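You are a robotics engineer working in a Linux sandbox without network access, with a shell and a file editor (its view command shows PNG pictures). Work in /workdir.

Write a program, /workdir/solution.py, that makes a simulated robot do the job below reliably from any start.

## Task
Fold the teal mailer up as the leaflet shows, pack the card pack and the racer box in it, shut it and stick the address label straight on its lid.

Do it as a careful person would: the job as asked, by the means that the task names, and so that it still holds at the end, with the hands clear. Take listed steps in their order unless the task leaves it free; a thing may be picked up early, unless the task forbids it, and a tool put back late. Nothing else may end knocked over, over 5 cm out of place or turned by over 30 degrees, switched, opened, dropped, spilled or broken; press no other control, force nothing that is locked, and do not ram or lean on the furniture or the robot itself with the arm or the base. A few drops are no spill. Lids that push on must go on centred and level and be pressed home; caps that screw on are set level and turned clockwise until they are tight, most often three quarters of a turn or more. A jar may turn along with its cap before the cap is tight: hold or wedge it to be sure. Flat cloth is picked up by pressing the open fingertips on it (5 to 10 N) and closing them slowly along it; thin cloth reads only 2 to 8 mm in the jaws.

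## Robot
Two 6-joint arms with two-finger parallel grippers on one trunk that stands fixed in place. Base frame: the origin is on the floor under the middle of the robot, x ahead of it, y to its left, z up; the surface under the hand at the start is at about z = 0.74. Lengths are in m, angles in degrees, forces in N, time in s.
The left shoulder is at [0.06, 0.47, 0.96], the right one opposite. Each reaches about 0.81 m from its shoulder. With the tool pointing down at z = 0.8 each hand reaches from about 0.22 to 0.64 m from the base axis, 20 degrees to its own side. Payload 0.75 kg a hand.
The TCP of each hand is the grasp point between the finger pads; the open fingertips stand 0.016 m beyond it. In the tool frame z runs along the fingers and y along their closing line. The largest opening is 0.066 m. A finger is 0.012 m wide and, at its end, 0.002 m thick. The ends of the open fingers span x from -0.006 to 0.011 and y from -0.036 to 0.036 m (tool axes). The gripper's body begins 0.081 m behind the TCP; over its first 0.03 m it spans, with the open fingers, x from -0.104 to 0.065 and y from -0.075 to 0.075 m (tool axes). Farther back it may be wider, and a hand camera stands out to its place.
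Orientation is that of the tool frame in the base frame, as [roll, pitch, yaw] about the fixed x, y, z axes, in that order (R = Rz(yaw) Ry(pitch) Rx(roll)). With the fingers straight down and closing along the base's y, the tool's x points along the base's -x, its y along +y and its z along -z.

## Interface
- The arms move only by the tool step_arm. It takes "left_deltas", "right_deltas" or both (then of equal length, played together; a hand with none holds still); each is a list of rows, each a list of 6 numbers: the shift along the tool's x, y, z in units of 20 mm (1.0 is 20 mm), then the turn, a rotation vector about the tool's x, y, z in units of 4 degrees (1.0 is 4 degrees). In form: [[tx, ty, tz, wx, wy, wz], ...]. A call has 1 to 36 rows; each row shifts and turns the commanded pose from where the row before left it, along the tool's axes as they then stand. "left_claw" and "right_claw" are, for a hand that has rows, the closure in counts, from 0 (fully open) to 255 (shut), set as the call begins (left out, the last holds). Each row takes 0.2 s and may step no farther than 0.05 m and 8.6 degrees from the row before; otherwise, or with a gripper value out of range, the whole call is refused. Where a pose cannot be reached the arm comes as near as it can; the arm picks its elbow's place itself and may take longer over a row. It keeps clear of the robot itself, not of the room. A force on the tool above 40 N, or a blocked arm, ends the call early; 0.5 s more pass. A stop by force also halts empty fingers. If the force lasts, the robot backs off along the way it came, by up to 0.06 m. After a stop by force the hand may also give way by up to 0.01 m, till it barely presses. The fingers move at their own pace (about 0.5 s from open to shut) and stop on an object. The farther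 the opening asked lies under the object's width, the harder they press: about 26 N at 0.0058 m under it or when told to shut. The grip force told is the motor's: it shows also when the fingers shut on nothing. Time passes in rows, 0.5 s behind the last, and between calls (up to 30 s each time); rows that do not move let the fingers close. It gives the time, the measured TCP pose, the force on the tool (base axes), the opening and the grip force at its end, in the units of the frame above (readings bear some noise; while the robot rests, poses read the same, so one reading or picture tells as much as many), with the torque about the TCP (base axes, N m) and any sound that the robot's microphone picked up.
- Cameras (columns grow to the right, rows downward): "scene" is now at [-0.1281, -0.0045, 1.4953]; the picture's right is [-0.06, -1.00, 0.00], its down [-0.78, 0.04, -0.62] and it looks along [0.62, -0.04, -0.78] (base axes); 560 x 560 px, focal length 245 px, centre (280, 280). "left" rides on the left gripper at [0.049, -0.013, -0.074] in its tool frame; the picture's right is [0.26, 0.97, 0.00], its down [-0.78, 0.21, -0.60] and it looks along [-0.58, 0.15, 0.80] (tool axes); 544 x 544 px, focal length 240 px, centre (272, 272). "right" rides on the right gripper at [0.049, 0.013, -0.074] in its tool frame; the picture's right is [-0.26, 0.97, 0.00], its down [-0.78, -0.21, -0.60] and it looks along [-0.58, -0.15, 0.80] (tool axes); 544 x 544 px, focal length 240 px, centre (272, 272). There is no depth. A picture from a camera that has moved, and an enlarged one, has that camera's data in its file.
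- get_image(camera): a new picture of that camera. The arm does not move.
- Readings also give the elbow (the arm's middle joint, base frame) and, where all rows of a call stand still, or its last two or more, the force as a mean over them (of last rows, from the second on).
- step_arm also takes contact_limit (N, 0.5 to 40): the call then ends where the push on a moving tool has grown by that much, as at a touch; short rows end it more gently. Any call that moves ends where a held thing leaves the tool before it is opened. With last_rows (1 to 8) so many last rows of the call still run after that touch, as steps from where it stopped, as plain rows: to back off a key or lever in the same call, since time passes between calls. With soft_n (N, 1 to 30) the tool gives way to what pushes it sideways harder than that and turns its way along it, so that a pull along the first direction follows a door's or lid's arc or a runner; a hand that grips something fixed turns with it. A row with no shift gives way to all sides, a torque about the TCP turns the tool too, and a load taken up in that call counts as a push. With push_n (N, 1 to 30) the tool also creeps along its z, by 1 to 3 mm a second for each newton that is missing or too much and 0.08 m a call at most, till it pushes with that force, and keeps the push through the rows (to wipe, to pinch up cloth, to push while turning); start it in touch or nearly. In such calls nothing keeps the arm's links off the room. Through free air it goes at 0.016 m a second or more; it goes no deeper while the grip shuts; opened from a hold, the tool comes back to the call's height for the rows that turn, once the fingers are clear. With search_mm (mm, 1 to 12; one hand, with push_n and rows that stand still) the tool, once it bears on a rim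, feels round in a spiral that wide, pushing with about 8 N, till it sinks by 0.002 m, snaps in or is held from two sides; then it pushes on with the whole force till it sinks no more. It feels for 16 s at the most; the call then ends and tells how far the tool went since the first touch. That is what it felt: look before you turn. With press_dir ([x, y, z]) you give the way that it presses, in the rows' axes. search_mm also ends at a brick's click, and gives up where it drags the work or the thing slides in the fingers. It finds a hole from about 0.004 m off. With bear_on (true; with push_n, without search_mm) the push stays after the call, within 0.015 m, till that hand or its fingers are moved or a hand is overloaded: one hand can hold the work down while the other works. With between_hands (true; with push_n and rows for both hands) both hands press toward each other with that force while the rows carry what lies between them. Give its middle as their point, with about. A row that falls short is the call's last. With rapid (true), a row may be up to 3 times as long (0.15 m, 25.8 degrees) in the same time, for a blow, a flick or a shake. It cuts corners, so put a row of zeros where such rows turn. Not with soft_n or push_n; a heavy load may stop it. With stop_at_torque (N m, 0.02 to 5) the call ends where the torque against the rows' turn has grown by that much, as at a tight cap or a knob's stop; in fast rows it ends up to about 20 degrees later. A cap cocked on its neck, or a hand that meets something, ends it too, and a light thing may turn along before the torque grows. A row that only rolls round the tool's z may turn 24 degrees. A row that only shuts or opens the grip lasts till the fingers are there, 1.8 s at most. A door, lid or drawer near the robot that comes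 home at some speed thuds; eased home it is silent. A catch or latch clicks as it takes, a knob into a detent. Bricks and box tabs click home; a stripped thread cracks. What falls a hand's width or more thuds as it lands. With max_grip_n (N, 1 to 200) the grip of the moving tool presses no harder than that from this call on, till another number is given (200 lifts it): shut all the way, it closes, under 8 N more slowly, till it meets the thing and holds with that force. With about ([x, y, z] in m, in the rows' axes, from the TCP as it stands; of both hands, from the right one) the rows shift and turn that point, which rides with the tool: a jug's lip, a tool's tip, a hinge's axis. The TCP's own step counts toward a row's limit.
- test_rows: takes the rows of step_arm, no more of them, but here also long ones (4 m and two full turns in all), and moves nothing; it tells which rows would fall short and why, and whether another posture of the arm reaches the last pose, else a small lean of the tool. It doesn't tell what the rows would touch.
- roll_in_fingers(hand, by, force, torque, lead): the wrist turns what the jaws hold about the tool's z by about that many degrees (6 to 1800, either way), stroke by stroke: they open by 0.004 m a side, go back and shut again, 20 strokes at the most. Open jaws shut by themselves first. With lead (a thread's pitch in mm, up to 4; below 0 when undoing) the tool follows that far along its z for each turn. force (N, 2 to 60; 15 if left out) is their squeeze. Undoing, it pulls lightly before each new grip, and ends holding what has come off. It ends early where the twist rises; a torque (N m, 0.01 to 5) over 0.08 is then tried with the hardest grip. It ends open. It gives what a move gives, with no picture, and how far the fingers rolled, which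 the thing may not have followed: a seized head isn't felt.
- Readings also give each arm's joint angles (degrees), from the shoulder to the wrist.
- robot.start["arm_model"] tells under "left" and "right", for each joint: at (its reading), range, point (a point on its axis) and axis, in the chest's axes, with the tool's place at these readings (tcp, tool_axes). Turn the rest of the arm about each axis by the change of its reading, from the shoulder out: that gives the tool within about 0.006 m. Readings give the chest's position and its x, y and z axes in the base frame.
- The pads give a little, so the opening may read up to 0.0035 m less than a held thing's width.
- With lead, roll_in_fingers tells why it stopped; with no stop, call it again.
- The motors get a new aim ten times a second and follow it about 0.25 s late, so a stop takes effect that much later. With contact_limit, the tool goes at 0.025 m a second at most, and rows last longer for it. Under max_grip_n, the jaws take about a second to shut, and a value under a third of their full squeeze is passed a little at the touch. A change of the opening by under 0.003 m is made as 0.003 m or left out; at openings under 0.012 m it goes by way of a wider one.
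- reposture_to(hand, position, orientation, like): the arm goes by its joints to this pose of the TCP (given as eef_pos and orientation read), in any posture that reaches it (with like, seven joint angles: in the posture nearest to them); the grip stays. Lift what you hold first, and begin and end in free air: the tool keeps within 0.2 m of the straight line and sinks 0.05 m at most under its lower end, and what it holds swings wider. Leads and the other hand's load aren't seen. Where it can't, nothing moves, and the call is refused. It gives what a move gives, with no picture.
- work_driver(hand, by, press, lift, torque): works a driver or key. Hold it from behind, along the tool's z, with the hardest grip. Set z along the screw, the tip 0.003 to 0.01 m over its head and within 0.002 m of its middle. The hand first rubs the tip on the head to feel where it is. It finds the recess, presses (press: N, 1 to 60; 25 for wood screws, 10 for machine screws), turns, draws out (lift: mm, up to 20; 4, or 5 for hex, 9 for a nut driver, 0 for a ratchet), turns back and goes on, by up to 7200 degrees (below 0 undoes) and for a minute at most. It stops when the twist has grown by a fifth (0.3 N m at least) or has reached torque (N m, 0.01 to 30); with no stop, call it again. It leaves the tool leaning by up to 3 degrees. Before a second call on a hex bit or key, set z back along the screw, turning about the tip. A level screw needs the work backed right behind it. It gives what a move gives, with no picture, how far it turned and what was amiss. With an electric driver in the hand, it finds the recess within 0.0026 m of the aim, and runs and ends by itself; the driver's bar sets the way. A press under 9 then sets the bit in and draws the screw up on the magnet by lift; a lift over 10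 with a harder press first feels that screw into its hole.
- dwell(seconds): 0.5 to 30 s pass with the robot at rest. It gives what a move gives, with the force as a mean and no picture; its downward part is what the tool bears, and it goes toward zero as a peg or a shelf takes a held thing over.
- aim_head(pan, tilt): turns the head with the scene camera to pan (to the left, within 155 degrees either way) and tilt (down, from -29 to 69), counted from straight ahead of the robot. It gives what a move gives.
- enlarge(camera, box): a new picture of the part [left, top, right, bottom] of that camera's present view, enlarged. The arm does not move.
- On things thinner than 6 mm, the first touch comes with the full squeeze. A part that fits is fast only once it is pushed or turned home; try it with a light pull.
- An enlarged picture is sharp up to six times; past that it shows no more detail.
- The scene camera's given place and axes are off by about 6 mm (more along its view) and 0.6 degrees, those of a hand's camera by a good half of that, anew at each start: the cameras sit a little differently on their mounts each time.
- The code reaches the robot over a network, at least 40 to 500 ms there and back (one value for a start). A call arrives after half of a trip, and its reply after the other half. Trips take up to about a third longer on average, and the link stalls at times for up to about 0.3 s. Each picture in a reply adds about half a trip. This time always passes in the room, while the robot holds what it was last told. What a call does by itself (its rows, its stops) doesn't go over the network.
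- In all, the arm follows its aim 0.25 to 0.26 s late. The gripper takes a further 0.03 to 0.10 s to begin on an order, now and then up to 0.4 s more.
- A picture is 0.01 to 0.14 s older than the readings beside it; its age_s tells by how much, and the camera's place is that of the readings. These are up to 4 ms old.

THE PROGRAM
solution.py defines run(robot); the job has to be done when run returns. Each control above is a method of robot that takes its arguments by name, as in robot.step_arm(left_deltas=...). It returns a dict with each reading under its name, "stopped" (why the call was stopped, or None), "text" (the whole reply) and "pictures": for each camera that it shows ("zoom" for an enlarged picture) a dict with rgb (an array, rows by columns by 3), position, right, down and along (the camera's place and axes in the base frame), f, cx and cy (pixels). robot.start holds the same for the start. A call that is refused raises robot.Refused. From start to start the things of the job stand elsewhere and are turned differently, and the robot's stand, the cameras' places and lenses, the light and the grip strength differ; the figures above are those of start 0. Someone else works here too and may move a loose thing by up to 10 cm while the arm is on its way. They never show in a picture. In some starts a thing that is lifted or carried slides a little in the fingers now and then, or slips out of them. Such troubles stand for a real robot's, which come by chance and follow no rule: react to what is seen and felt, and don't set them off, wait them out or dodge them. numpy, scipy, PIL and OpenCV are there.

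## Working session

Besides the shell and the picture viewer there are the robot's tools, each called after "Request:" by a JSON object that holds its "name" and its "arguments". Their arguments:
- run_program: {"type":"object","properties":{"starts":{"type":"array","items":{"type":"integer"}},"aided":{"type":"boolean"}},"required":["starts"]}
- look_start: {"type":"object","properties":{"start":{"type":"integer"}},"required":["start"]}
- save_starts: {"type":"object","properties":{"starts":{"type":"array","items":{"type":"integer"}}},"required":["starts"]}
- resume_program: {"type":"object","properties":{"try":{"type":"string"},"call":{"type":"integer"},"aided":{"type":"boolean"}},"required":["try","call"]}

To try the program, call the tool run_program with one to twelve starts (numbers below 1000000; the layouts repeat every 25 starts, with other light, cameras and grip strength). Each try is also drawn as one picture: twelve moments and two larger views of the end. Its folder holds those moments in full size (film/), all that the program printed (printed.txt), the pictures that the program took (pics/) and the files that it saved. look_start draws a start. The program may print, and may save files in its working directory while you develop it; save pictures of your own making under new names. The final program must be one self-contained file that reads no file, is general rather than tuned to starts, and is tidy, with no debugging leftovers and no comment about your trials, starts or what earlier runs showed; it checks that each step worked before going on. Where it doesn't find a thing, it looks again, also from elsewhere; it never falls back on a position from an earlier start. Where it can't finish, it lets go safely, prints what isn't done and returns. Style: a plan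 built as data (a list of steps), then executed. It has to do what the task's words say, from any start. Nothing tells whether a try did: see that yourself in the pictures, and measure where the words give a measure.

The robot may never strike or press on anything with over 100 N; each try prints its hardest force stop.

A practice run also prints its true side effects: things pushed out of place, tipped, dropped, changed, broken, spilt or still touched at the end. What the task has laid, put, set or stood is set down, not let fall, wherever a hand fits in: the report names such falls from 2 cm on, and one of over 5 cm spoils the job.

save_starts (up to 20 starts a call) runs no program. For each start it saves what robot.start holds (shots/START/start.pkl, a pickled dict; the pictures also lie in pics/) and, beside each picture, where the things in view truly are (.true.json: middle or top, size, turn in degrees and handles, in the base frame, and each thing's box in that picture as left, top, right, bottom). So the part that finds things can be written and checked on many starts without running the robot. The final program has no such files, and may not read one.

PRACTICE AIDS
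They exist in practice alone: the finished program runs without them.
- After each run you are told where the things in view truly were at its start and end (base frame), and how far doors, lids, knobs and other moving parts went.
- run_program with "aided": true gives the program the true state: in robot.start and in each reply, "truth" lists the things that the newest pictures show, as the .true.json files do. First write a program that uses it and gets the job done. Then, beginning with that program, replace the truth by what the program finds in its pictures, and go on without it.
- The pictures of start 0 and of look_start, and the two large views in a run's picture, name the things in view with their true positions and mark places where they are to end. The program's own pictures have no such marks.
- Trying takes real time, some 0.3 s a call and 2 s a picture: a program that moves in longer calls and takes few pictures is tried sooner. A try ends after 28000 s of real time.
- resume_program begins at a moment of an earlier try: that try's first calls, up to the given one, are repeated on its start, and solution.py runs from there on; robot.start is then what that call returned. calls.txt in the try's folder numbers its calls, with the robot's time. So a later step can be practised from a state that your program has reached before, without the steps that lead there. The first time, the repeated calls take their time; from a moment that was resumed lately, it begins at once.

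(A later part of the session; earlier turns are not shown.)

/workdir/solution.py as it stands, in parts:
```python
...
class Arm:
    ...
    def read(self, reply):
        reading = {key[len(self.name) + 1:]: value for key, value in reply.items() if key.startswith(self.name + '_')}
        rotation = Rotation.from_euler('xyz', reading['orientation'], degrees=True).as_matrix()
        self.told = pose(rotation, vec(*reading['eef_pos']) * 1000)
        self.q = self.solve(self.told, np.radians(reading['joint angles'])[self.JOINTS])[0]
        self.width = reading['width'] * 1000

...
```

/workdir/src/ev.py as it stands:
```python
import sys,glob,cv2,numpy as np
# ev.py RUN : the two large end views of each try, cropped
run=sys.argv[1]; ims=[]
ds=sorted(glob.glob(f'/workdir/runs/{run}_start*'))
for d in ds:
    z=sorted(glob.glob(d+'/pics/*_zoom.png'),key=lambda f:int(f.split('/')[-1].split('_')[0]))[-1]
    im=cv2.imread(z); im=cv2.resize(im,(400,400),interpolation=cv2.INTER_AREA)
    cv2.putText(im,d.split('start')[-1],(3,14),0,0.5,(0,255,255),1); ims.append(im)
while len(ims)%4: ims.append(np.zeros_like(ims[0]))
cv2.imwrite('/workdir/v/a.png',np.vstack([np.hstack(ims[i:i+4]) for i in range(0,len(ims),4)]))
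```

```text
truly, at the start (base frame, m): teal mailer middle [0.372, -0.13, 0.741], turned -55.0 degrees; card pack middle [0.248, 0.32, 0.758], turned -85.0 degrees; teal mailer inside top [0.375, -0.128, 0.743], turned -55.0 degrees; racer box middle [0.378, 0.326, 0.76], turned -92.0 degrees; address label middle [0.32, -0.432, 0.815], turned -108.0 degrees; teal mailer left inner wall middle [0.259, 0.032, 0.741], turned to 0.0 degrees (shut 90.0, open 0.0); teal mailer left back ear middle [0.378, 0.014, 0.741], turned to 0.0 degrees (shut 90.0, open 0.0); teal mailer left wall top middle [0.279, 0.003, 0.741], turned to 0.0 degrees (shut 90.0, open 0.0); teal mailer left lid wing middle [0.456, 0.058, 0.741], turned to 0.0 degrees (shut 90.0, open 0.0); teal mailer left outer wall middle [0.3, -0.027, 0.741], turned to -0.0 degrees (shut 90.0, open 0.0); teal mailer front wall middle [0.299, -0.181, 0.741], turned to 0.0 degrees (shut 90.0, open 0.0); teal mailer left front ear middle [0.234, -0.086, 0.741], turned to -0.0 degrees (shut 90.0, open 0.0); teal mailer right front ear middle [0.366, -0.275, 0.741], turned to -0.0 degrees (shut 90.0, open 0.0); order board middle [0.318, 0.323, 0.744], turned -88.0 degrees; teal mailer back wall middle [0.445, -0.079, 0.741], turned to -0.0 degrees (shut 90.0, open 0.0); teal mailer right outer wall middle [0.444, -0.233, 0.741], turned to -0.0 degrees (shut 90.0, open 0.0)
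truly, at the end (base frame, m): address label middle [0.396, -0.004, 0.806], turned -95.0 degrees; order board middle [0.318, 0.323, 0.744], turned -88.0 degrees; label feeder middle [0.359, -0.445, 0.777], turned -109.0 degrees; teal mailer left wall top middle [0.4, 0.102, 0.807], turned to 90.1 degrees (shut 90.0, open 0.0); teal mailer right wall top middle [0.386, -0.078, 0.806], turned to 94.1 degrees (shut 90.0, open 0.0); teal mailer left outer wall middle [0.401, 0.105, 0.774], turned to 89.6 degrees (shut 90.0, open 0.0); teal mailer left lid wing middle [0.401, 0.093, 0.78], turned to 89.5 degrees (shut 90.0, open 0.0); teal mailer left inner wall middle [0.4, 0.098, 0.775], turned to 89.2 degrees (shut 90.0, open 0.0); teal mailer right outer wall middle [0.385, -0.082, 0.774], turned to 89.6 degrees (shut 90.0, open 0.0); teal mailer right lid wing middle [0.388, -0.07, 0.78], turned to 89.9 degrees (shut 90.0, open 0.0); teal mailer right inner wall middle [0.386, -0.074, 0.774], turned to 85.2 degrees (shut 90.0, open 0.0); teal mailer lid middle [0.394, 0.012, 0.804], turned to 91.5 degrees (shut 90.0, open 0.0); teal mailer front wall middle [0.336, 0.016, 0.774], turned to 89.4 degrees (shut 90.0, open 0.0); teal mailer tuck flap middle [0.339, 0.016, 0.773], turned to 88.1 degrees (shut 90.0, open 0.0); teal mailer back wall middle [0.449, 0.007, 0.774], turned to 90.9 degrees (shut 90.0, open 0.0); yellow towel middle [0.654, 0.425, 0.763], its own corners [[0.556, 0.378, 0.743], [0.681, 0.407, 0.743], [0.724, 0.511, 0.743], [0.516, 0.435, 0.743]], 26% lying open
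truly, parts that move: teal mailer left inner wall turns from 90 (shut) to 0 (open) degrees: 0 at the start, 0 to 106.5 on the way, 89.2 at the end; teal mailer left back ear turns from 90 (shut) to 0 (open) degrees: 0 at the start, -45 to 152.6 on the way, 89.5 at the end; teal mailer left wall top turns from 90 (shut) to 0 (open) degrees: 0 at the start, 0 to 99.6 on the way, 90.1 at the end; teal mailer left lid wing turns from 90 (shut) to 0 (open) degrees: 0 at the start, 0 to 157.4 on the way, 89.5 at the end; teal mailer left outer wall turns from 90 (shut) to 0 (open) degrees: -0 at the start, -0 to 90.4 on the way, 89.6 at the end; teal mailer front wall turns from 90 (shut) to 0 (open) degrees: 0 at the start, 0 to 151.2 on the way, 89.4 at the end; teal mailer left front ear turns from 90 (shut) to 0 (open) degrees: -0 at the start, -41.4 to 148.2 on the way, 89.5 at the end; teal mailer right front ear turns from 90 (shut) to 0 (open) degrees: -0 at the start, -39.8 to 151.8 on the way, 89.5 at the end
The mailer is folded, packed, shut and labelled.

start 127: the program ran to its end; ended at 1592 s after 797 calls; force stops 0; side effects: none; picture: runs/113_start127/film.png
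truly, at the start (base frame, m): teal mailer middle [0.329, 0.009, 0.741], turned -93.0 degrees; card pack middle [0.295, 0.363, 0.758], turned -115.0 degrees; teal mailer inside top [0.333, 0.009, 0.743], turned -93.0 degrees; racer box middle [0.41, 0.303, 0.76], turned -122.0 degrees; address label middle [0.252, -0.374, 0.815], turned -86.0 degrees; order board middle [0.357, 0.331, 0.744], turned -118.0 degrees; teal mailer left inner wall middle [0.338, 0.206, 0.741], turned to 0.0 degrees (shut 90.0, open 0.0); teal mailer left wall top middle [0.336, 0.171, 0.741], turned to 0.0 degrees (shut 90.0, open 0.0); teal mailer right outer wall middle [0.323, -0.117, 0.741], turned to -0.0 degrees (shut 90.0, open 0.0); teal mailer right wall top middle [0.321, -0.153, 0.741], turned to 0.0 degrees (shut 90.0, open 0.0); teal mailer left outer wall middle [0.334, 0.135, 0.741], turned to -0.0 degrees (shut 90.0, open 0.0); teal mailer right back ear middle [0.411, -0.11, 0.741], turned to 0.0 degrees (shut 90.0, open 0.0); teal mailer right inner wall middle [0.32, -0.188, 0.741], turned to 0.0 degrees (shut 90.0, open 0.0); teal mailer right front ear middle [0.236, -0.102, 0.741], turned to -0.0 degrees (shut 90.0, open 0.0); teal mailer left back ear middle [0.421, 0.12, 0.741], turned to 0.0 degrees (shut 90.0, open 0.0); teal mailer back wall middle [0.418, 0.005, 0.741], turned to -0.0 degrees (shut 90.0, open 0.0)
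truly, at the end (base frame, m): teal mailer middle [0.398, 0.016, 0.741], turned -89.0 degrees; address label middle [0.401, 0.0, 0.806], turned -89.0 degrees; label feeder middle [0.294, -0.371, 0.777], turned -86.0 degrees; order board middle [0.357, 0.331, 0.744], turned -117.0 degrees; teal mailer left wall top middle [0.397, 0.106, 0.807], turned to 89.2 degrees (shut 90.0, open 0.0); teal mailer left outer wall middle [0.397, 0.109, 0.774], turned to 89.6 degrees (shut 90.0, open 0.0); teal mailer left lid wing middle [0.399, 0.098, 0.78], turned to 89.5 degrees (shut 90.0, open 0.0); teal mailer left inner wall middle [0.397, 0.102, 0.775], turned to 90.1 degrees (shut 90.0, open 0.0); teal mailer right wall top middle [0.399, -0.075, 0.807], turned to 90.2 degrees (shut 90.0, open 0.0); teal mailer right outer wall middle [0.399, -0.078, 0.774], turned to 89.6 degrees (shut 90.0, open 0.0); teal mailer right lid wing middle [0.4, -0.067, 0.78], turned to 89.4 degrees (shut 90.0, open 0.0); teal mailer right inner wall middle [0.399, -0.071, 0.775], turned to 89.1 degrees (shut 90.0, open 0.0); teal mailer lid middle [0.399, 0.016, 0.804], turned to 91.5 degrees (shut 90.0, open 0.0); teal mailer front wall middle [0.341, 0.015, 0.774], turned to 89.4 degrees (shut 90.0, open 0.0); teal mailer tuck flap middle [0.344, 0.015, 0.773], turned to 88.1 degrees (shut 90.0, open 0.0); teal mailer back wall middle [0.454, 0.016, 0.774], turned to 90.9 degrees (shut 90.0, open 0.0)
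truly, parts that move: teal mailer left inner wall turns from 90 (shut) to 0 (open) degrees: 0 at the start, 0 to 108.9 on the way, 90.1 at the end; teal mailer left wall top turns from 90 (shut) to 0 (open) degrees: 0 at the start, 0 to 99.4 on the way, 89.2 at the end; teal mailer right outer wall turns from 90 (shut) to 0 (open) degrees: -0 at the start, -0 to 90.4 on the way, 89.6 at the end; teal mailer right wall top turns from 90 (shut) to 0 (open) degrees: 0 at the start, 0 to 99.6 on the way, 90.2 at the end; teal mailer left outer wall turns from 90 (shut) to 0 (open) degrees: -0 at the start, -0 to 90.4 on the way, 89.6 at the end; teal mailer right back ear turns from 90 (shut) to 0 (open) degrees: 0 at the start, -53.8 to 150.4 on the way, 90 at the end; teal mailer right inner wall turns from 90 (shut) to 0 (open) degrees: 0 at the start, 0 to 106.6 on the way, 89.1 at the end; teal mailer right front ear turns from 90 (shut) to 0 (open) degrees: -0 at the start, -38.8 to 141.2 on the way, 89.5 at the end
The mailer is folded, packed, shut and labelled.

start 128: the program ran to its end; ended at 1554 s after 819 calls; force stops 0; side effects: none; picture: runs/113_start128/film.png
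truly, at the start (base frame, m): teal mailer middle [0.277, 0.024, 0.741], turned -122.0 degrees; card pack middle [0.559, 0.352, 0.758], turned 99.0 degrees; teal mailer inside top [0.28, 0.022, 0.743], turned -122.0 degrees; racer box middle [0.429, 0.338, 0.76], turned 92.0 degrees; address label middle [0.267, -0.351, 0.815], turned -100.0 degrees; order board middle [0.489, 0.344, 0.744], turned 96.0 degrees; teal mailer left inner wall middle [0.381, 0.191, 0.741], turned to 0.0 degrees (shut 90.0, open 0.0); teal mailer left wall top middle [0.363, 0.161, 0.741], turned to 0.0 degrees (shut 90.0, open 0.0); teal mailer right back ear middle [0.29, -0.12, 0.741], turned to 0.0 degrees (shut 90.0, open 0.0); teal mailer right outer wall middle [0.21, -0.083, 0.741], turned to -0.0 degrees (shut 90.0, open 0.0); teal mailer back wall middle [0.352, -0.023, 0.741], turned to -0.0 degrees (shut 90.0, open 0.0); teal mailer right wall top middle [0.191, -0.113, 0.741], turned to -0.0 degrees (shut 90.0, open 0.0); teal mailer left outer wall middle [0.344, 0.131, 0.741], turned to -0.0 degrees (shut 90.0, open 0.0); teal mailer left front ear middle [0.264, 0.168, 0.741], turned to -0.0 degrees (shut 90.0, open 0.0); teal mailer right lid wing middle [0.37, -0.16, 0.741], turned to 0.0 degrees (shut 90.0, open 0.0); teal mailer right inner wall middle [0.172, -0.143, 0.741], turned to 0.0 degrees (shut 90.0, open 0.0)
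truly, at the end (base frame, m): address label middle [0.406, -0.015, 0.806], turned 84.0 degrees; label feeder middle [0.308, -0.358, 0.777], turned -100.0 degrees; order board middle [0.489, 0.344, 0.744], turned 96.0 degrees; teal mailer left wall top middle [0.411, 0.091, 0.806], turned to 92.5 degrees (shut 90.0, open 0.0); teal mailer right wall top middle [0.393, -0.089, 0.807], turned to 90.1 degrees (shut 90.0, open 0.0); teal mailer left outer wall middle [0.412, 0.094, 0.774], turned to 89.6 degrees (shut 90.0, open 0.0); teal mailer left lid wing middle [0.412, 0.083, 0.78], turned to 89.4 degrees (shut 90.0, open 0.0); teal mailer left inner wall middle [0.411, 0.087, 0.774], turned to 86.9 degrees (shut 90.0, open 0.0); teal mailer right outer wall middle [0.393, -0.092, 0.774], turned to 89.6 degrees (shut 90.0, open 0.0); teal mailer right lid wing middle [0.395, -0.081, 0.78], turned to 89.2 degrees (shut 90.0, open 0.0); teal mailer right inner wall middle [0.394, -0.085, 0.775], turned to 89.2 degrees (shut 90.0, open 0.0); teal mailer lid middle [0.403, 0.001, 0.804], turned to 91.5 degrees (shut 90.0, open 0.0); teal mailer front wall middle [0.346, 0.007, 0.774], turned to 89.4 degrees (shut 90.0, open 0.0); teal mailer tuck flap middle [0.349, 0.006, 0.773], turned to 88.1 degrees (shut 90.0, open 0.0); teal mailer back wall middle [0.458, -0.005, 0.774], turned to 90.9 degrees (shut 90.0, open 0.0); yellow towel middle [0.654, 0.525, 0.763], its own corners [[0.556, 0.478, 0.743], [0.681, 0.507, 0.743], [0.724, 0.611, 0.743], [0.516, 0.535, 0.743]], 26% lying open
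truly, parts that move: teal mailer left inner wall turns from 90 (shut) to 0 (open) degrees: 0 at the start, 0 to 109.3 on the way, 86.9 at the end; teal mailer left wall top turns from 90 (shut) to 0 (open) degrees: 0 at the start, 0 to 99.5 on the way, 92.5 at the end; teal mailer right back ear turns from 90 (shut) to 0 (open) degrees: 0 at the start, -48.3 to 149.7 on the way, 89.5 at the end; teal mailer right outer wall turns from 90 (shut) to 0 (open) degrees: -0 at the start, -0 to 90.4 on the way, 89.6 at the end; teal mailer back wall turns from 90 (shut) to 0 (open) degrees: -0 at the start, -0 to 153.2 on the way, 90.9 at the end; teal mailer right wall top turns from 90 (shut) to 0 (open) degrees: -0 at the start, -0.4 to 99.6 on the way, 90.1 at the end; teal mailer left outer wall turns from 90 (shut) to 0 (open) degrees: -0 at the start, -0.1 to 90.4 on the way, 89.6 at the end; teal mailer left front ear turns from 90 (shut) to 0 (open) degrees: -0 at the start, -41.4 to 151.8 on the way, 89.5 at the end
The mailer is folded, packed, shut and labelled.

start 129: the program ran to its end; ended at 1487 s after 847 calls; force stops 0; side effects: none; picture: runs/113_start129/film.png
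truly, at the start (base frame, m): teal mailer middle [0.267, -0.044, 0.741], turned -83.0 degrees; card pack middle [0.287, 0.415, 0.758], turned 170.0 degrees; teal mailer inside top [0.271, -0.044, 0.743], turned -83.0 degrees; racer box middle [0.259, 0.288, 0.76], turned 163.0 degrees; address label middle [0.254, -0.364, 0.815], turned -84.0 degrees; teal mailer right outer wall middle [0.283, -0.169, 0.741], turned to -0.0 degrees (shut 90.0, open 0.0); teal mailer left inner wall middle [0.242, 0.151, 0.741], turned to 0.0 degrees (shut 90.0, open 0.0); teal mailer back wall middle [0.355, -0.033, 0.741], turned to -0.0 degrees (shut 90.0, open 0.0); order board middle [0.272, 0.347, 0.744], turned 167.0 degrees; teal mailer right back ear middle [0.368, -0.147, 0.741], turned to 0.0 degrees (shut 90.0, open 0.0); teal mailer front wall middle [0.179, -0.055, 0.741], turned to 0.0 degrees (shut 90.0, open 0.0); teal mailer left back ear middle [0.339, 0.081, 0.741], turned to 0.0 degrees (shut 90.0, open 0.0); teal mailer left wall top middle [0.247, 0.116, 0.741], turned to 0.0 degrees (shut 90.0, open 0.0); teal mailer right wall top middle [0.287, -0.205, 0.741], turned to 0.0 degrees (shut 90.0, open 0.0); teal mailer right front ear middle [0.195, -0.169, 0.741], turned to -0.0 degrees (shut 90.0, open 0.0); teal mailer left lid wing middle [0.429, 0.083, 0.741], turned to 0.0 degrees (shut 90.0, open 0.0)
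truly, at the end (base frame, m): address label middle [0.404, -0.005, 0.806], turned -93.0 degrees; label feeder middle [0.296, -0.36, 0.777], turned -84.0 degrees; order board middle [0.273, 0.349, 0.744], turned 168.0 degrees; teal mailer left wall top middle [0.405, 0.101, 0.806], turned to 93.6 degrees (shut 90.0, open 0.0); teal mailer right wall top middle [0.398, -0.079, 0.806], turned to 93.6 degrees (shut 90.0, open 0.0); teal mailer left outer wall middle [0.406, 0.104, 0.774], turned to 89.6 degrees (shut 90.0, open 0.0); teal mailer left lid wing middle [0.407, 0.093, 0.78], turned to 89.2 degrees (shut 90.0, open 0.0); teal mailer left inner wall middle [0.405, 0.097, 0.774], turned to 85.7 degrees (shut 90.0, open 0.0); teal mailer right outer wall middle [0.398, -0.083, 0.774], turned to 89.6 degrees (shut 90.0, open 0.0); teal mailer right lid wing middle [0.4, -0.072, 0.78], turned to 89.1 degrees (shut 90.0, open 0.0); teal mailer right inner wall middle [0.398, -0.076, 0.774], turned to 85.7 degrees (shut 90.0, open 0.0); teal mailer lid middle [0.402, 0.011, 0.804], turned to 91.5 degrees (shut 90.0, open 0.0); teal mailer front wall middle [0.345, 0.013, 0.774], turned to 89.4 degrees (shut 90.0, open 0.0); teal mailer tuck flap middle [0.348, 0.013, 0.773], turned to 88.1 degrees (shut 90.0, open 0.0); yellow towel middle [0.604, 0.475, 0.763], its own corners [[0.506, 0.428, 0.743], [0.631, 0.457, 0.743], [0.674, 0.561, 0.743], [0.466, 0.485, 0.743]], 26% lying open; teal mailer back wall middle [0.458, 0.008, 0.774], turned to 90.9 degrees (shut 90.0, open 0.0)
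truly, parts that move: teal mailer right outer wall turns from 90 (shut) to 0 (open) degrees: -0 at the start, -0 to 90.4 on the way, 89.6 at the end; teal mailer left inner wall turns from 90 (shut) to 0 (open) degrees: 0 at the start, 0 to 98.9 on the way, 85.7 at the end; teal mailer back wall turns from 90 (shut) to 0 (open) degrees: -0 at the start, -0 to 153 on the way, 90.9 at the end; teal mailer right back ear turns from 90 (shut) to 0 (open) degrees: 0 at the start, -47.6 to 149.6 on the way, 89.5 at the end; teal mailer front wall turns from 90 (shut) to 0 (open) degrees: 0 at the start, -0.6 to 151.5 on the way, 89.4 at the end; teal mailer left back ear turns from 90 (shut) to 0 (open) degrees: 0 at the start, -43.7 to 153.8 on the way, 89.5 at the end; teal mailer left wall top turns from 90 (shut) to 0 (open) degrees: 0 at the start, 0 to 99.5 on the way, 93.6 at the end; teal mailer right wall top turns from 90 (shut) to 0 (open) degrees: 0 at the start, -0.1 to 99.6 on the way, 93.6 at the end
pack the card pack: the card pack has been moved
The mailer is folded, packed, shut and labelled.

start 130: the program ran to its end; ended at 1450 s after 810 calls; force stops 0; side effects: none; picture: runs/113_start130/film.png
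truly, at the start (base frame, m): teal mailer middle [0.348, -0.025, 0.741], turned -57.0 degrees; card pack middle [0.404, 0.353, 0.758], turned 23.0 degrees; teal mailer inside top [0.352, -0.023, 0.743], turned -57.0 degrees; racer box middle [0.36, 0.475, 0.76], turned 16.0 degrees; address label middle [0.227, -0.384, 0.815], turned -113.0 degrees; label feeder middle [0.265, -0.4, 0.777], turned -113.0 degrees; order board middle [0.38, 0.419, 0.744], turned 20.0 degrees; teal mailer left lid wing middle [0.438, 0.161, 0.741], turned to 0.0 degrees (shut 90.0, open 0.0); teal mailer left back ear middle [0.359, 0.119, 0.741], turned to 0.0 degrees (shut 90.0, open 0.0); red t-shirt middle [0.653, -0.541, 0.772], its own corners (two of the hem, then the upper outer ends) [[0.574, -0.545, 0.741], [0.646, -0.537, 0.741], [0.702, -0.639, 0.741], [0.598, -0.464, 0.741]], the middle of its top edge [0.737, -0.564, 0.745], 20% lying open; teal mailer tuck flap middle [0.566, 0.118, 0.741], turned to -0.0 degrees (shut 90.0, open 0.0); teal mailer lid middle [0.496, 0.072, 0.741], turned to -0.0 degrees (shut 90.0, open 0.0); teal mailer left inner wall middle [0.24, 0.14, 0.741], turned to 0.0 degrees (shut 90.0, open 0.0); teal mailer left wall top middle [0.26, 0.11, 0.741], turned to 0.0 degrees (shut 90.0, open 0.0); teal mailer left outer wall middle [0.279, 0.081, 0.741], turned to -0.0 degrees (shut 90.0, open 0.0); teal mailer right inner wall middle [0.457, -0.19, 0.741], turned to 0.0 degrees (shut 90.0, open 0.0)
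truly, at the end (base frame, m): address label middle [0.399, -0.003, 0.806], turned 86.0 degrees; label feeder middle [0.265, -0.4, 0.777], turned -113.0 degrees; order board middle [0.38, 0.419, 0.744], turned 20.0 degrees; teal mailer left wall top middle [0.405, 0.104, 0.807], turned to 83.5 degrees (shut 90.0, open 0.0); teal mailer left outer wall middle [0.405, 0.107, 0.774], turned to 89.6 degrees (shut 90.0, open 0.0); teal mailer right wall top middle [0.394, -0.076, 0.806], turned to 91.7 degrees (shut 90.0, open 0.0); teal mailer left lid wing middle [0.405, 0.096, 0.78], turned to 89.1 degrees (shut 90.0, open 0.0); teal mailer left inner wall middle [0.404, 0.1, 0.775], turned to 95.8 degrees (shut 90.0, open 0.0); teal mailer right outer wall middle [0.394, -0.08, 0.774], turned to 89.6 degrees (shut 90.0, open 0.0); teal mailer right lid wing middle [0.396, -0.069, 0.78], turned to 89.1 degrees (shut 90.0, open 0.0); teal mailer right inner wall middle [0.394, -0.073, 0.774], turned to 87.7 degrees (shut 90.0, open 0.0); teal mailer lid middle [0.4, 0.014, 0.804], turned to 91.5 degrees (shut 90.0, open 0.0); teal mailer front wall middle [0.343, 0.017, 0.774], turned to 89.4 degrees (shut 90.0, open 0.0); teal mailer tuck flap middle [0.346, 0.017, 0.773], turned to 88.1 degrees (shut 90.0, open 0.0); teal mailer back wall middle [0.455, 0.01, 0.774], turned to 90.9 degrees (shut 90.0, open 0.0); yellow towel middle [0.654, 0.525, 0.763], its own corners [[0.556, 0.478, 0.743], [0.681, 0.507, 0.743], [0.724, 0.611, 0.743], [0.516, 0.535, 0.743]], 26% lying open
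truly, parts that move: teal mailer left lid wing turns from 90 (shut) to 0 (open) degrees: 0 at the start, 0 to 157.1 on the way, 89.1 at the end; teal mailer left back ear turns from 90 (shut) to 0 (open) degrees: 0 at the start, -43.6 to 154.1 on the way, 89.5 at the end; teal mailer tuck flap turns from 90 (shut) to 0 (open) degrees: -0 at the start, -0 to 122 on the way, 88.1 at the end; teal mailer lid turns from 90 (shut) to 0 (open) degrees: -0 at the start, -1.3 to 91.5 on the way, 91.5 at the end; teal mailer left inner wall turns from 90 (shut) to 0 (open) degrees: 0 at the start, 0 to 99.4 on the way, 95.8 at the end; teal mailer left wall top turns from 90 (shut) to 0 (open) degrees: 0 at the start, 0 to 99.5 on the way, 83.5 at the end; teal mailer left outer wall turns from 90 (shut) to 0 (open) degrees: -0 at the start, -0.1 to 90.4 on the way, 89.6 at the end; teal mailer right inner wall turns from 90 (shut) to 0 (open) degrees: 0 at the start, -0.1 to 106 on the way, 87.7 at the end
The mailer is folded, packed, shut and labelled.

start 131: the program ran to its end; ended at 1888 s after 881 calls; force stops 0; side effects: none; picture: runs/113_start131/film.png
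truly, at the start (base frame, m): teal mailer middle [0.353, -0.169, 0.741], turned -39.0 degrees; card pack middle [0.346, 0.272, 0.758], turned 22.0 degrees; teal mailer inside top [0.356, -0.165, 0.743], turned -39.0 degrees; racer box middle [0.303, 0.394, 0.76], turned 15.0 degrees; address label middle [0.307, -0.506, 0.815], turned -92.0 degrees; teal mailer right front ear middle [0.388, -0.309, 0.741], turned to -0.0 degrees (shut 90.0, open 0.0); teal mailer right outer wall middle [0.451, -0.248, 0.741], turned to -0.0 degrees (shut 90.0, open 0.0); teal mailer right wall top middle [0.479, -0.27, 0.741], turned to 0.0 degrees (shut 90.0, open 0.0); teal mailer front wall middle [0.298, -0.238, 0.741], turned to 0.0 degrees (shut 90.0, open 0.0); teal mailer right inner wall middle [0.507, -0.292, 0.741], turned to 0.0 degrees (shut 90.0, open 0.0); teal mailer left back ear middle [0.319, -0.028, 0.741], turned to 0.0 degrees (shut 90.0, open 0.0); teal mailer right back ear middle [0.498, -0.173, 0.741], turned to 0.0 degrees (shut 90.0, open 0.0); teal mailer left lid wing middle [0.382, 0.035, 0.741], turned to 0.0 degrees (shut 90.0, open 0.0); label feeder middle [0.348, -0.507, 0.777], turned -92.0 degrees; teal mailer left inner wall middle [0.2, -0.045, 0.741], turned to 0.0 degrees (shut 90.0, open 0.0); teal mailer left wall top middle [0.227, -0.067, 0.741], turned to 0.0 degrees (shut 90.0, open 0.0)
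truly, at the end (base frame, m): address label middle [0.398, 0.001, 0.806], turned -92.0 degrees; order board middle [0.323, 0.34, 0.744], turned 19.0 degrees; teal mailer left wall top middle [0.398, 0.102, 0.807], turned to 88.9 degrees (shut 90.0, open 0.0); teal mailer left outer wall middle [0.398, 0.105, 0.774], turned to 89.6 degrees (shut 90.0, open 0.0); teal mailer right wall top middle [0.39, -0.079, 0.806], turned to 94.4 degrees (shut 90.0, open 0.0); teal mailer left lid wing middle [0.399, 0.094, 0.78], turned to 89.2 degrees (shut 90.0, open 0.0); teal mailer left inner wall middle [0.398, 0.098, 0.775], turned to 90.4 degrees (shut 90.0, open 0.0); label feeder middle [0.348, -0.507, 0.777], turned -92.0 degrees; teal mailer right outer wall middle [0.39, -0.082, 0.774], turned to 89.6 degrees (shut 90.0, open 0.0); teal mailer right lid wing middle [0.392, -0.071, 0.78], turned to 89.7 degrees (shut 90.0, open 0.0); teal mailer right inner wall middle [0.391, -0.075, 0.774], turned to 85.0 degrees (shut 90.0, open 0.0); teal mailer lid middle [0.395, 0.011, 0.804], turned to 91.5 degrees (shut 90.0, open 0.0); teal mailer front wall middle [0.337, 0.014, 0.774], turned to 89.4 degrees (shut 90.0, open 0.0); teal mailer tuck flap middle [0.34, 0.014, 0.773], turned to 88.1 degrees (shut 90.0, open 0.0); teal mailer back wall middle [0.45, 0.009, 0.774], turned to 90.9 degrees (shut 90.0, open 0.0); yellow towel middle [0.654, 0.425, 0.763], its own corners [[0.556, 0.378, 0.743], [0.681, 0.407, 0.743], [0.724, 0.511, 0.743], [0.516, 0.435, 0.743]], 26% lying open
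truly, parts that move: teal mailer right front ear turns from 90 (shut) to 0 (open) degrees: -0 at the start, -43.5 to 145.2 on the way, 89.5 at the end; teal mailer right outer wall turns from 90 (shut) to 0 (open) degrees: -0 at the start, -0 to 90.4 on the way, 89.6 at the end; teal mailer right wall top turns from 90 (shut) to 0 (open) degrees: 0 at the start, 0 to 99.6 on the way, 94.4 at the end; teal mailer front wall turns from 90 (shut) to 0 (open) degrees: 0 at the start, -0.9 to 152.1 on the way, 89.4 at the end; teal mailer right inner wall turns from 90 (shut) to 0 (open) degrees: 0 at the start, 0 to 105.9 on the way, 85 at the end; teal mailer left back ear turns from 90 (shut) to 0 (open) degrees: 0 at the start, -46.8 to 150.4 on the way, 89.5 at the end; teal mailer right back ear turns from 90 (shut) to 0 (open) degrees: 0 at the start, -52.3 to 148 on the way, 89.5 at the end; teal mailer left lid wing turns from 90 (shut) to 0 (open) degrees: 0 at the start, 0 to 156.2 on the way, 89.2 at the end
pack the card pack: the card pack has been moved
The mailer is folded, packed, shut and labelled.

start 132: the program ran to its end; ended at 1572 s after 817 calls; force stops 0; side effects: none; picture: runs/113_start132/film.png
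truly, at the start (base frame, m): teal mailer middle [0.35, 0.11, 0.741], turned -109.0 degrees; card pack middle [0.249, 0.447, 0.758], turned -76.0 degrees; teal mailer inside top [0.354, 0.109, 0.743], turned -109.0 degrees; racer box middle [0.376, 0.472, 0.76], turned -83.0 degrees; address label middle [0.321, -0.366, 0.815], turned -58.0 degrees; teal mailer right outer wall middle [0.31, -0.009, 0.741], turned to -0.0 degrees (shut 90.0, open 0.0); teal mailer right wall top middle [0.299, -0.043, 0.741], turned to 0.0 degrees (shut 90.0, open 0.0); teal mailer right front ear middle [0.231, 0.029, 0.741], turned to -0.0 degrees (shut 90.0, open 0.0); teal mailer right inner wall middle [0.288, -0.077, 0.741], turned to 0.0 degrees (shut 90.0, open 0.0); teal mailer right back ear middle [0.397, -0.027, 0.741], turned to 0.0 degrees (shut 90.0, open 0.0); teal mailer front wall middle [0.266, 0.138, 0.741], turned to 0.0 degrees (shut 90.0, open 0.0); teal mailer back wall middle [0.435, 0.082, 0.741], turned to -0.0 degrees (shut 90.0, open 0.0); teal mailer left front ear middle [0.304, 0.247, 0.741], turned to -0.0 degrees (shut 90.0, open 0.0); teal mailer left inner wall middle [0.413, 0.297, 0.741], turned to 0.0 degrees (shut 90.0, open 0.0); teal mailer left wall top middle [0.402, 0.263, 0.741], turned to 0.0 degrees (shut 90.0, open 0.0); teal mailer left outer wall middle [0.391, 0.229, 0.741], turned to -0.0 degrees (shut 90.0, open 0.0)
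truly, at the end (base frame, m): address label middle [0.408, 0.0, 0.806], turned -94.0 degrees; label feeder middle [0.357, -0.344, 0.777], turned -58.0 degrees; teal mailer left wall top middle [0.409, 0.106, 0.807], turned to 88.3 degrees (shut 90.0, open 0.0); teal mailer right wall top middle [0.399, -0.074, 0.807], turned to 87.8 degrees (shut 90.0, open 0.0); teal mailer left outer wall middle [0.409, 0.11, 0.774], turned to 89.6 degrees (shut 90.0, open 0.0); teal mailer left lid wing middle [0.41, 0.098, 0.78], turned to 89.3 degrees (shut 90.0, open 0.0); teal mailer left inner wall middle [0.409, 0.103, 0.775], turned to 91.1 degrees (shut 90.0, open 0.0); order board middle [0.317, 0.46, 0.744], turned -79.0 degrees; teal mailer right outer wall middle [0.399, -0.077, 0.774], turned to 89.6 degrees (shut 90.0, open 0.0); teal mailer right lid wing middle [0.401, -0.066, 0.78], turned to 89.4 degrees (shut 90.0, open 0.0); teal mailer right inner wall middle [0.4, -0.07, 0.775], turned to 91.6 degrees (shut 90.0, open 0.0); teal mailer lid middle [0.405, 0.016, 0.804], turned to 91.5 degrees (shut 90.0, open 0.0); teal mailer front wall middle [0.348, 0.019, 0.774], turned to 89.4 degrees (shut 90.0, open 0.0); teal mailer tuck flap middle [0.351, 0.019, 0.773], turned to 88.1 degrees (shut 90.0, open 0.0); teal mailer back wall middle [0.46, 0.013, 0.774], turned to 90.9 degrees (shut 90.0, open 0.0); red t-shirt middle [0.653, -0.491, 0.772], its own corners (two of the hem, then the upper outer ends) [[0.574, -0.495, 0.741], [0.646, -0.487, 0.741], [0.702, -0.589, 0.741], [0.598, -0.414, 0.741]], the middle of its top edge [0.737, -0.514, 0.745], 20% lying open
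truly, parts that move: teal mailer right outer wall turns from 90 (shut) to 0 (open) degrees: -0 at the start, -0 to 90.4 on the way, 89.6 at the end; teal mailer right wall top turns from 90 (shut) to 0 (open) degrees: 0 at the start, -0.3 to 99.6 on the way, 87.8 at the end; teal mailer right front ear turns from 90 (shut) to 0 (open) degrees: -0 at the start, -37.2 to 148 on the way, 89.5 at the end; teal mailer right inner wall turns from 90 (shut) to 0 (open) degrees: 0 at the start, 0 to 107.8 on the way, 91.6 at the end; teal mailer right back ear turns from 90 (shut) to 0 (open) degrees: 0 at the start, -41.3 to 151.2 on the way, 89.5 at the end; teal mailer front wall turns from 90 (shut) to 0 (open) degrees: 0 at the start, -0.7 to 150.6 on the way, 89.4 at the end; teal mailer back wall turns from 90 (shut) to 0 (open) degrees: -0 at the start, -0 to 151.3 on the way, 90.9 at the end; teal mailer left front ear turns from 90 (shut) to 0 (open) degrees: -0 at the start, -40.7 to 152.3 on the way, 89.5 at the end
The mailer is folded, packed, shut and labelled.
```

```bash
cd /workdir/src; cmp old/final_b.py ../solution.py && cmp ../runs/113_start121/solution.py ../solution.py && echo tested-file-in-place; python3 ev.py 113; cp ../v/a.png ../v/end.png; python3 ev2.py 113 -13; cp ../v/a.png ../v/goods.png; cat ev2.py
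```

```text
tested-file-in-place
import sys,glob,cv2,numpy as np
run=sys.argv[1]; ims=[]; k=int(sys.argv[2])
for d in sorted(glob.glob(f'/workdir/runs/{run}_start*')):
    zs=sorted(glob.glob(d+'/pics/*_zoom.png'),key=lambda f:int(f.split('/')[-1].split('_')[0]))
    im=cv2.imread(zs[k]); h=len(im); im=im[int(.2*h):int(.8*h),int(.2*h):int(.8*h)]; im=cv2.resize(im,(330,330),interpolation=cv2.INTER_AREA)
    cv2.putText(im,d.split('start')[-1]+' '+zs[k].split('/')[-1][:3],(3,14),0,0.5,(0,255,255),1); ims.append(im)
while len(ims)%4: ims.append(np.zeros_like(ims[0]))
cv2.imwrite('/workdir/v/a.png',np.vstack([np.hstack(ims[i:i+4]) for i in range(0,len(ims),4)]))
```

View /workdir/v/end.png

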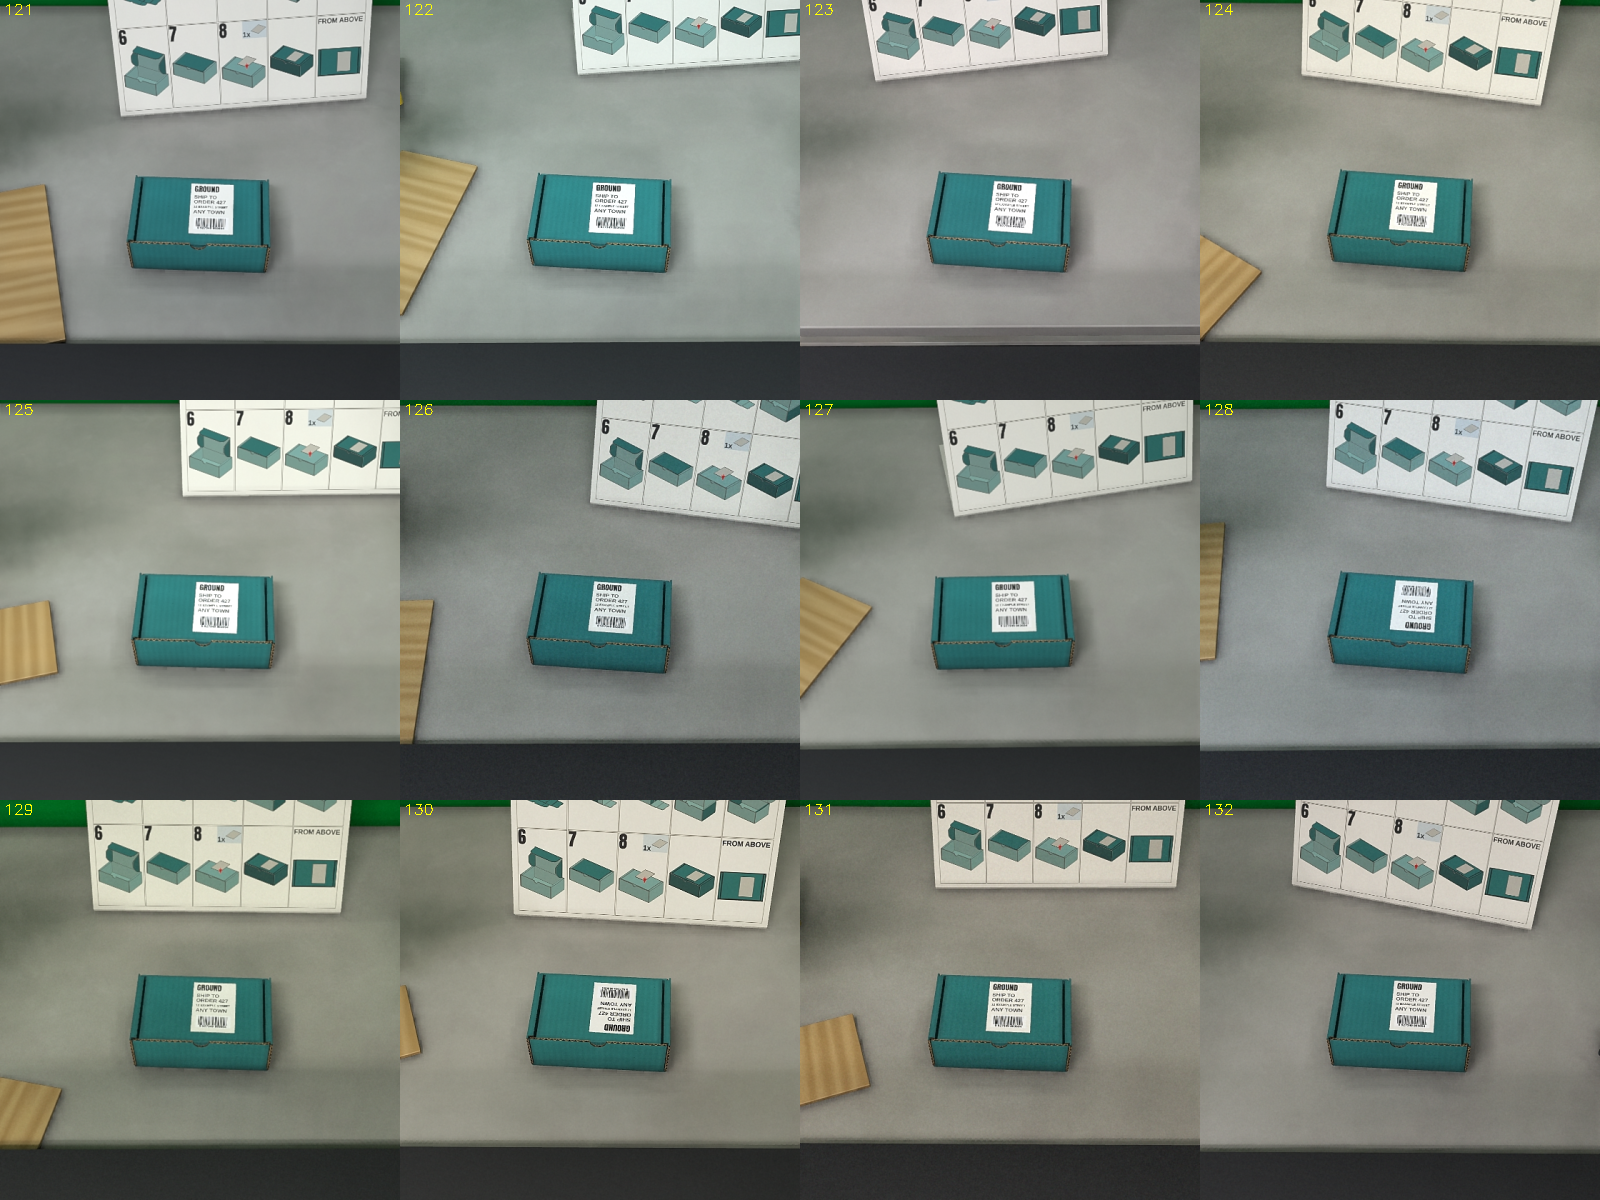

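View /workdir/v/goods.png

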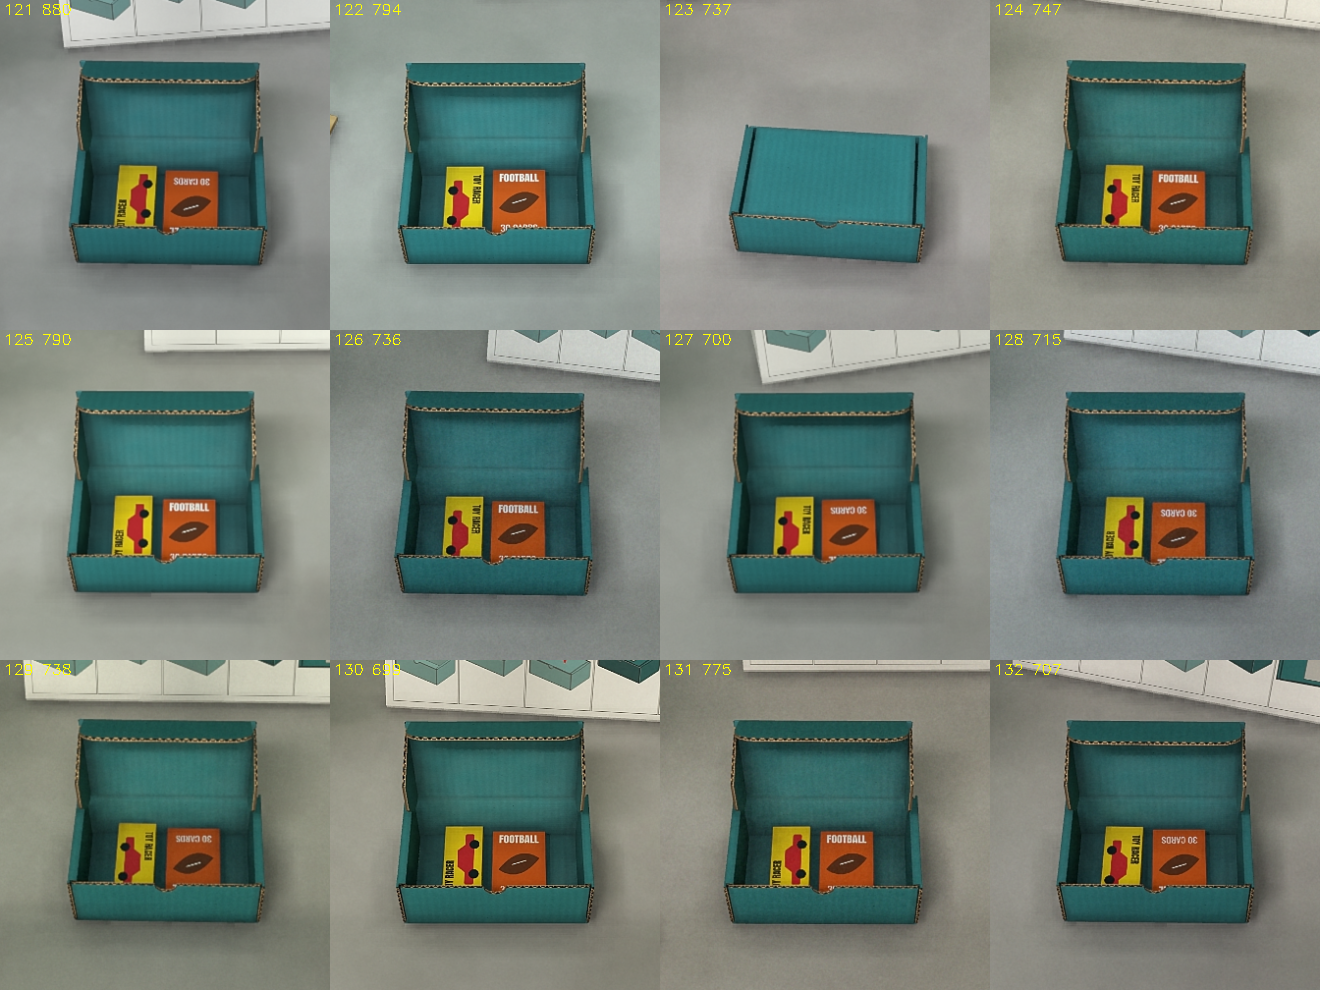

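```bash
cd /workdir/src; python3 - <<'E'
import numpy as np
# label yaw, left and right wall-top middles, from the true end positions reported for run 113
D={121:(-92,(394,103),(387,-77)),122:(-94,(396,99),(384,-81)),123:(-95,(406,99),(391,-81)),124:(-95,(403,103),(388,-77)),125:(-93,(396,103),(391,-77)),126:(-95,(400,102),(386,-78)),127:(-89,(397,106),(399,-75)),128:(84,(411,91),(393,-89)),129:(-93,(405,101),(398,-79)),130:(86,(405,104),(394,-76)),131:(-92,(398,102),(390,-79)),132:(-94,(409,106),(399,-74))}
for s,(y,l,r) in D.items():
    box=np.degrees(np.arctan2(r[1]-l[1],r[0]-l[0])); print(s,round((y-box+90)%180-90,1),end='; ')
E
echo; grep -n -i "stop\|force\|left the" ../runs/113_start121/calls.txt | head; python3 - <<'E'
import glob,cv2,numpy as np
def zs(s): return sorted(glob.glob(f'/workdir/runs/113_start{s}/pics/*_zoom.png'),key=lambda f:int(f.split('/')[-1].split('_')[0]))
def tile(f,t):
    im=cv2.resize(cv2.imread(f),(330,330),interpolation=cv2.INTER_AREA); cv2.putText(im,t+' '+f.split('/')[-1],(3,14),0,0.5,(0,255,255),1); return im
def orange(f):
    h=cv2.cvtColor(cv2.imread(f),cv2.COLOR_BGR2HSV); return ((h[...,0]>4)&(h[...,0]<14)&(h[...,1]>180)&(h[...,2]>110)).mean()
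rows=[[tile(f,'123') for f in zs(123)[-17:-13]]]
for s in (129,131):
    z=zs(s); i=next(i for i,f in enumerate(z) if i>20 and orange(f)>0.008)
    rows.append([tile(f,str(s)) for f in z[i:i+4]])
cv2.imwrite('/workdir/v/a.png',np.vstack([np.hstack(r) for r in rows]))
E
```

```text
121 0.2; 122 -0.2; 123 -0.2; 124 -0.2; 125 -1.4; 126 -0.6; 127 0.4; 128 -0.3; 129 -0.8; 130 -0.5; 131 0.5; 132 -0.8; 
```

View /workdir/v/a.png

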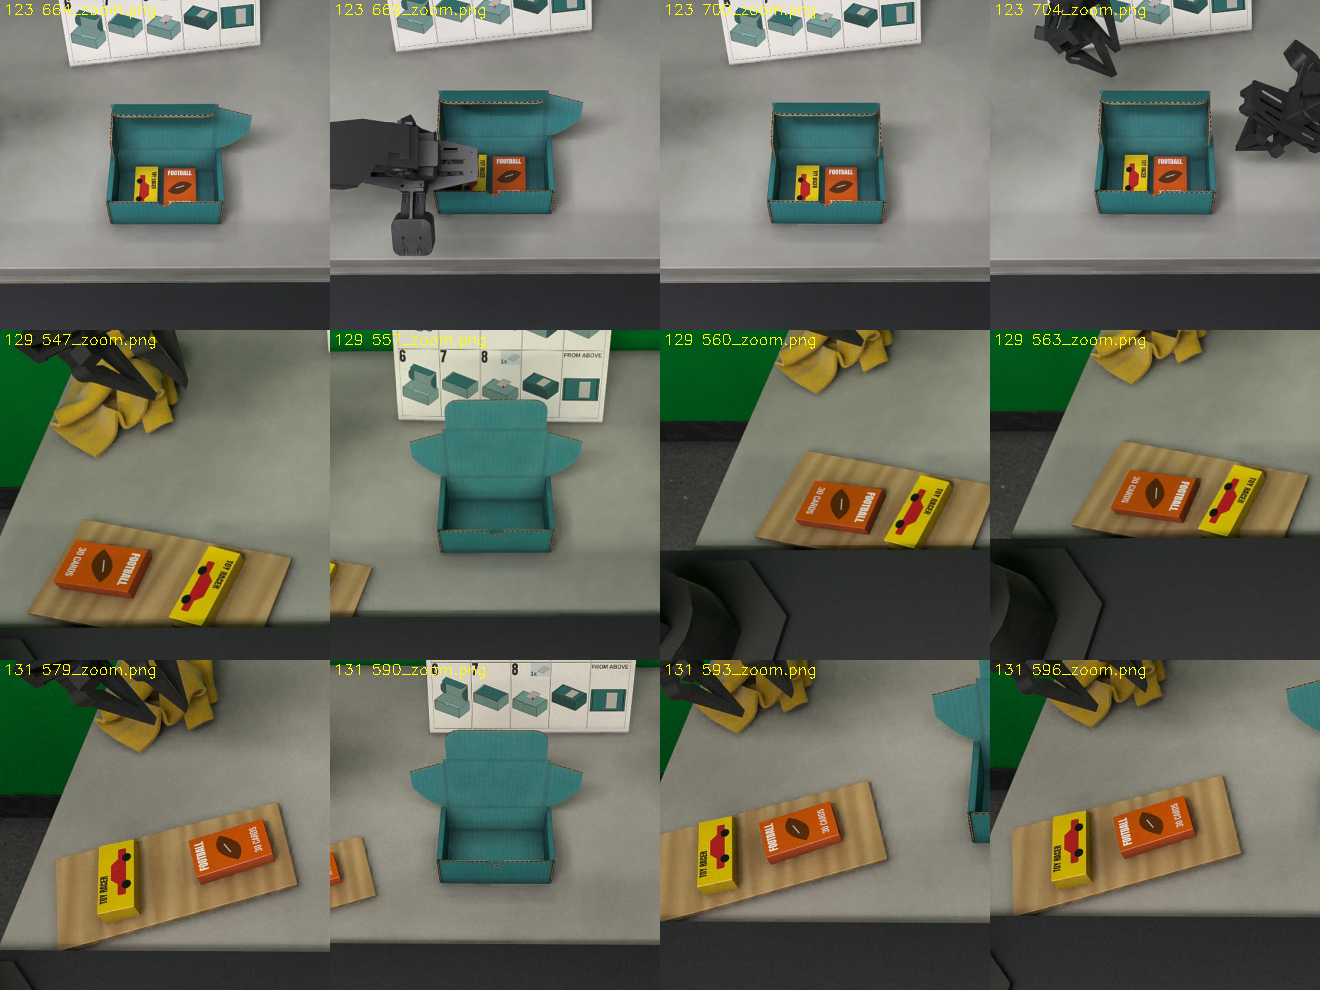

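```bash
cd /workdir && cmp solution.py src/old/final_b.py && echo "identical to tested build" && python3 -c "import ast;ast.parse(open('solution.py').read());print('parses')" && wc -l solution.py && grep -nE "open\(|truth|pickle|\.save\(|imwrite|imread" solution.py | head
```

```text
identical to tested build
parses
2308 solution.py
```

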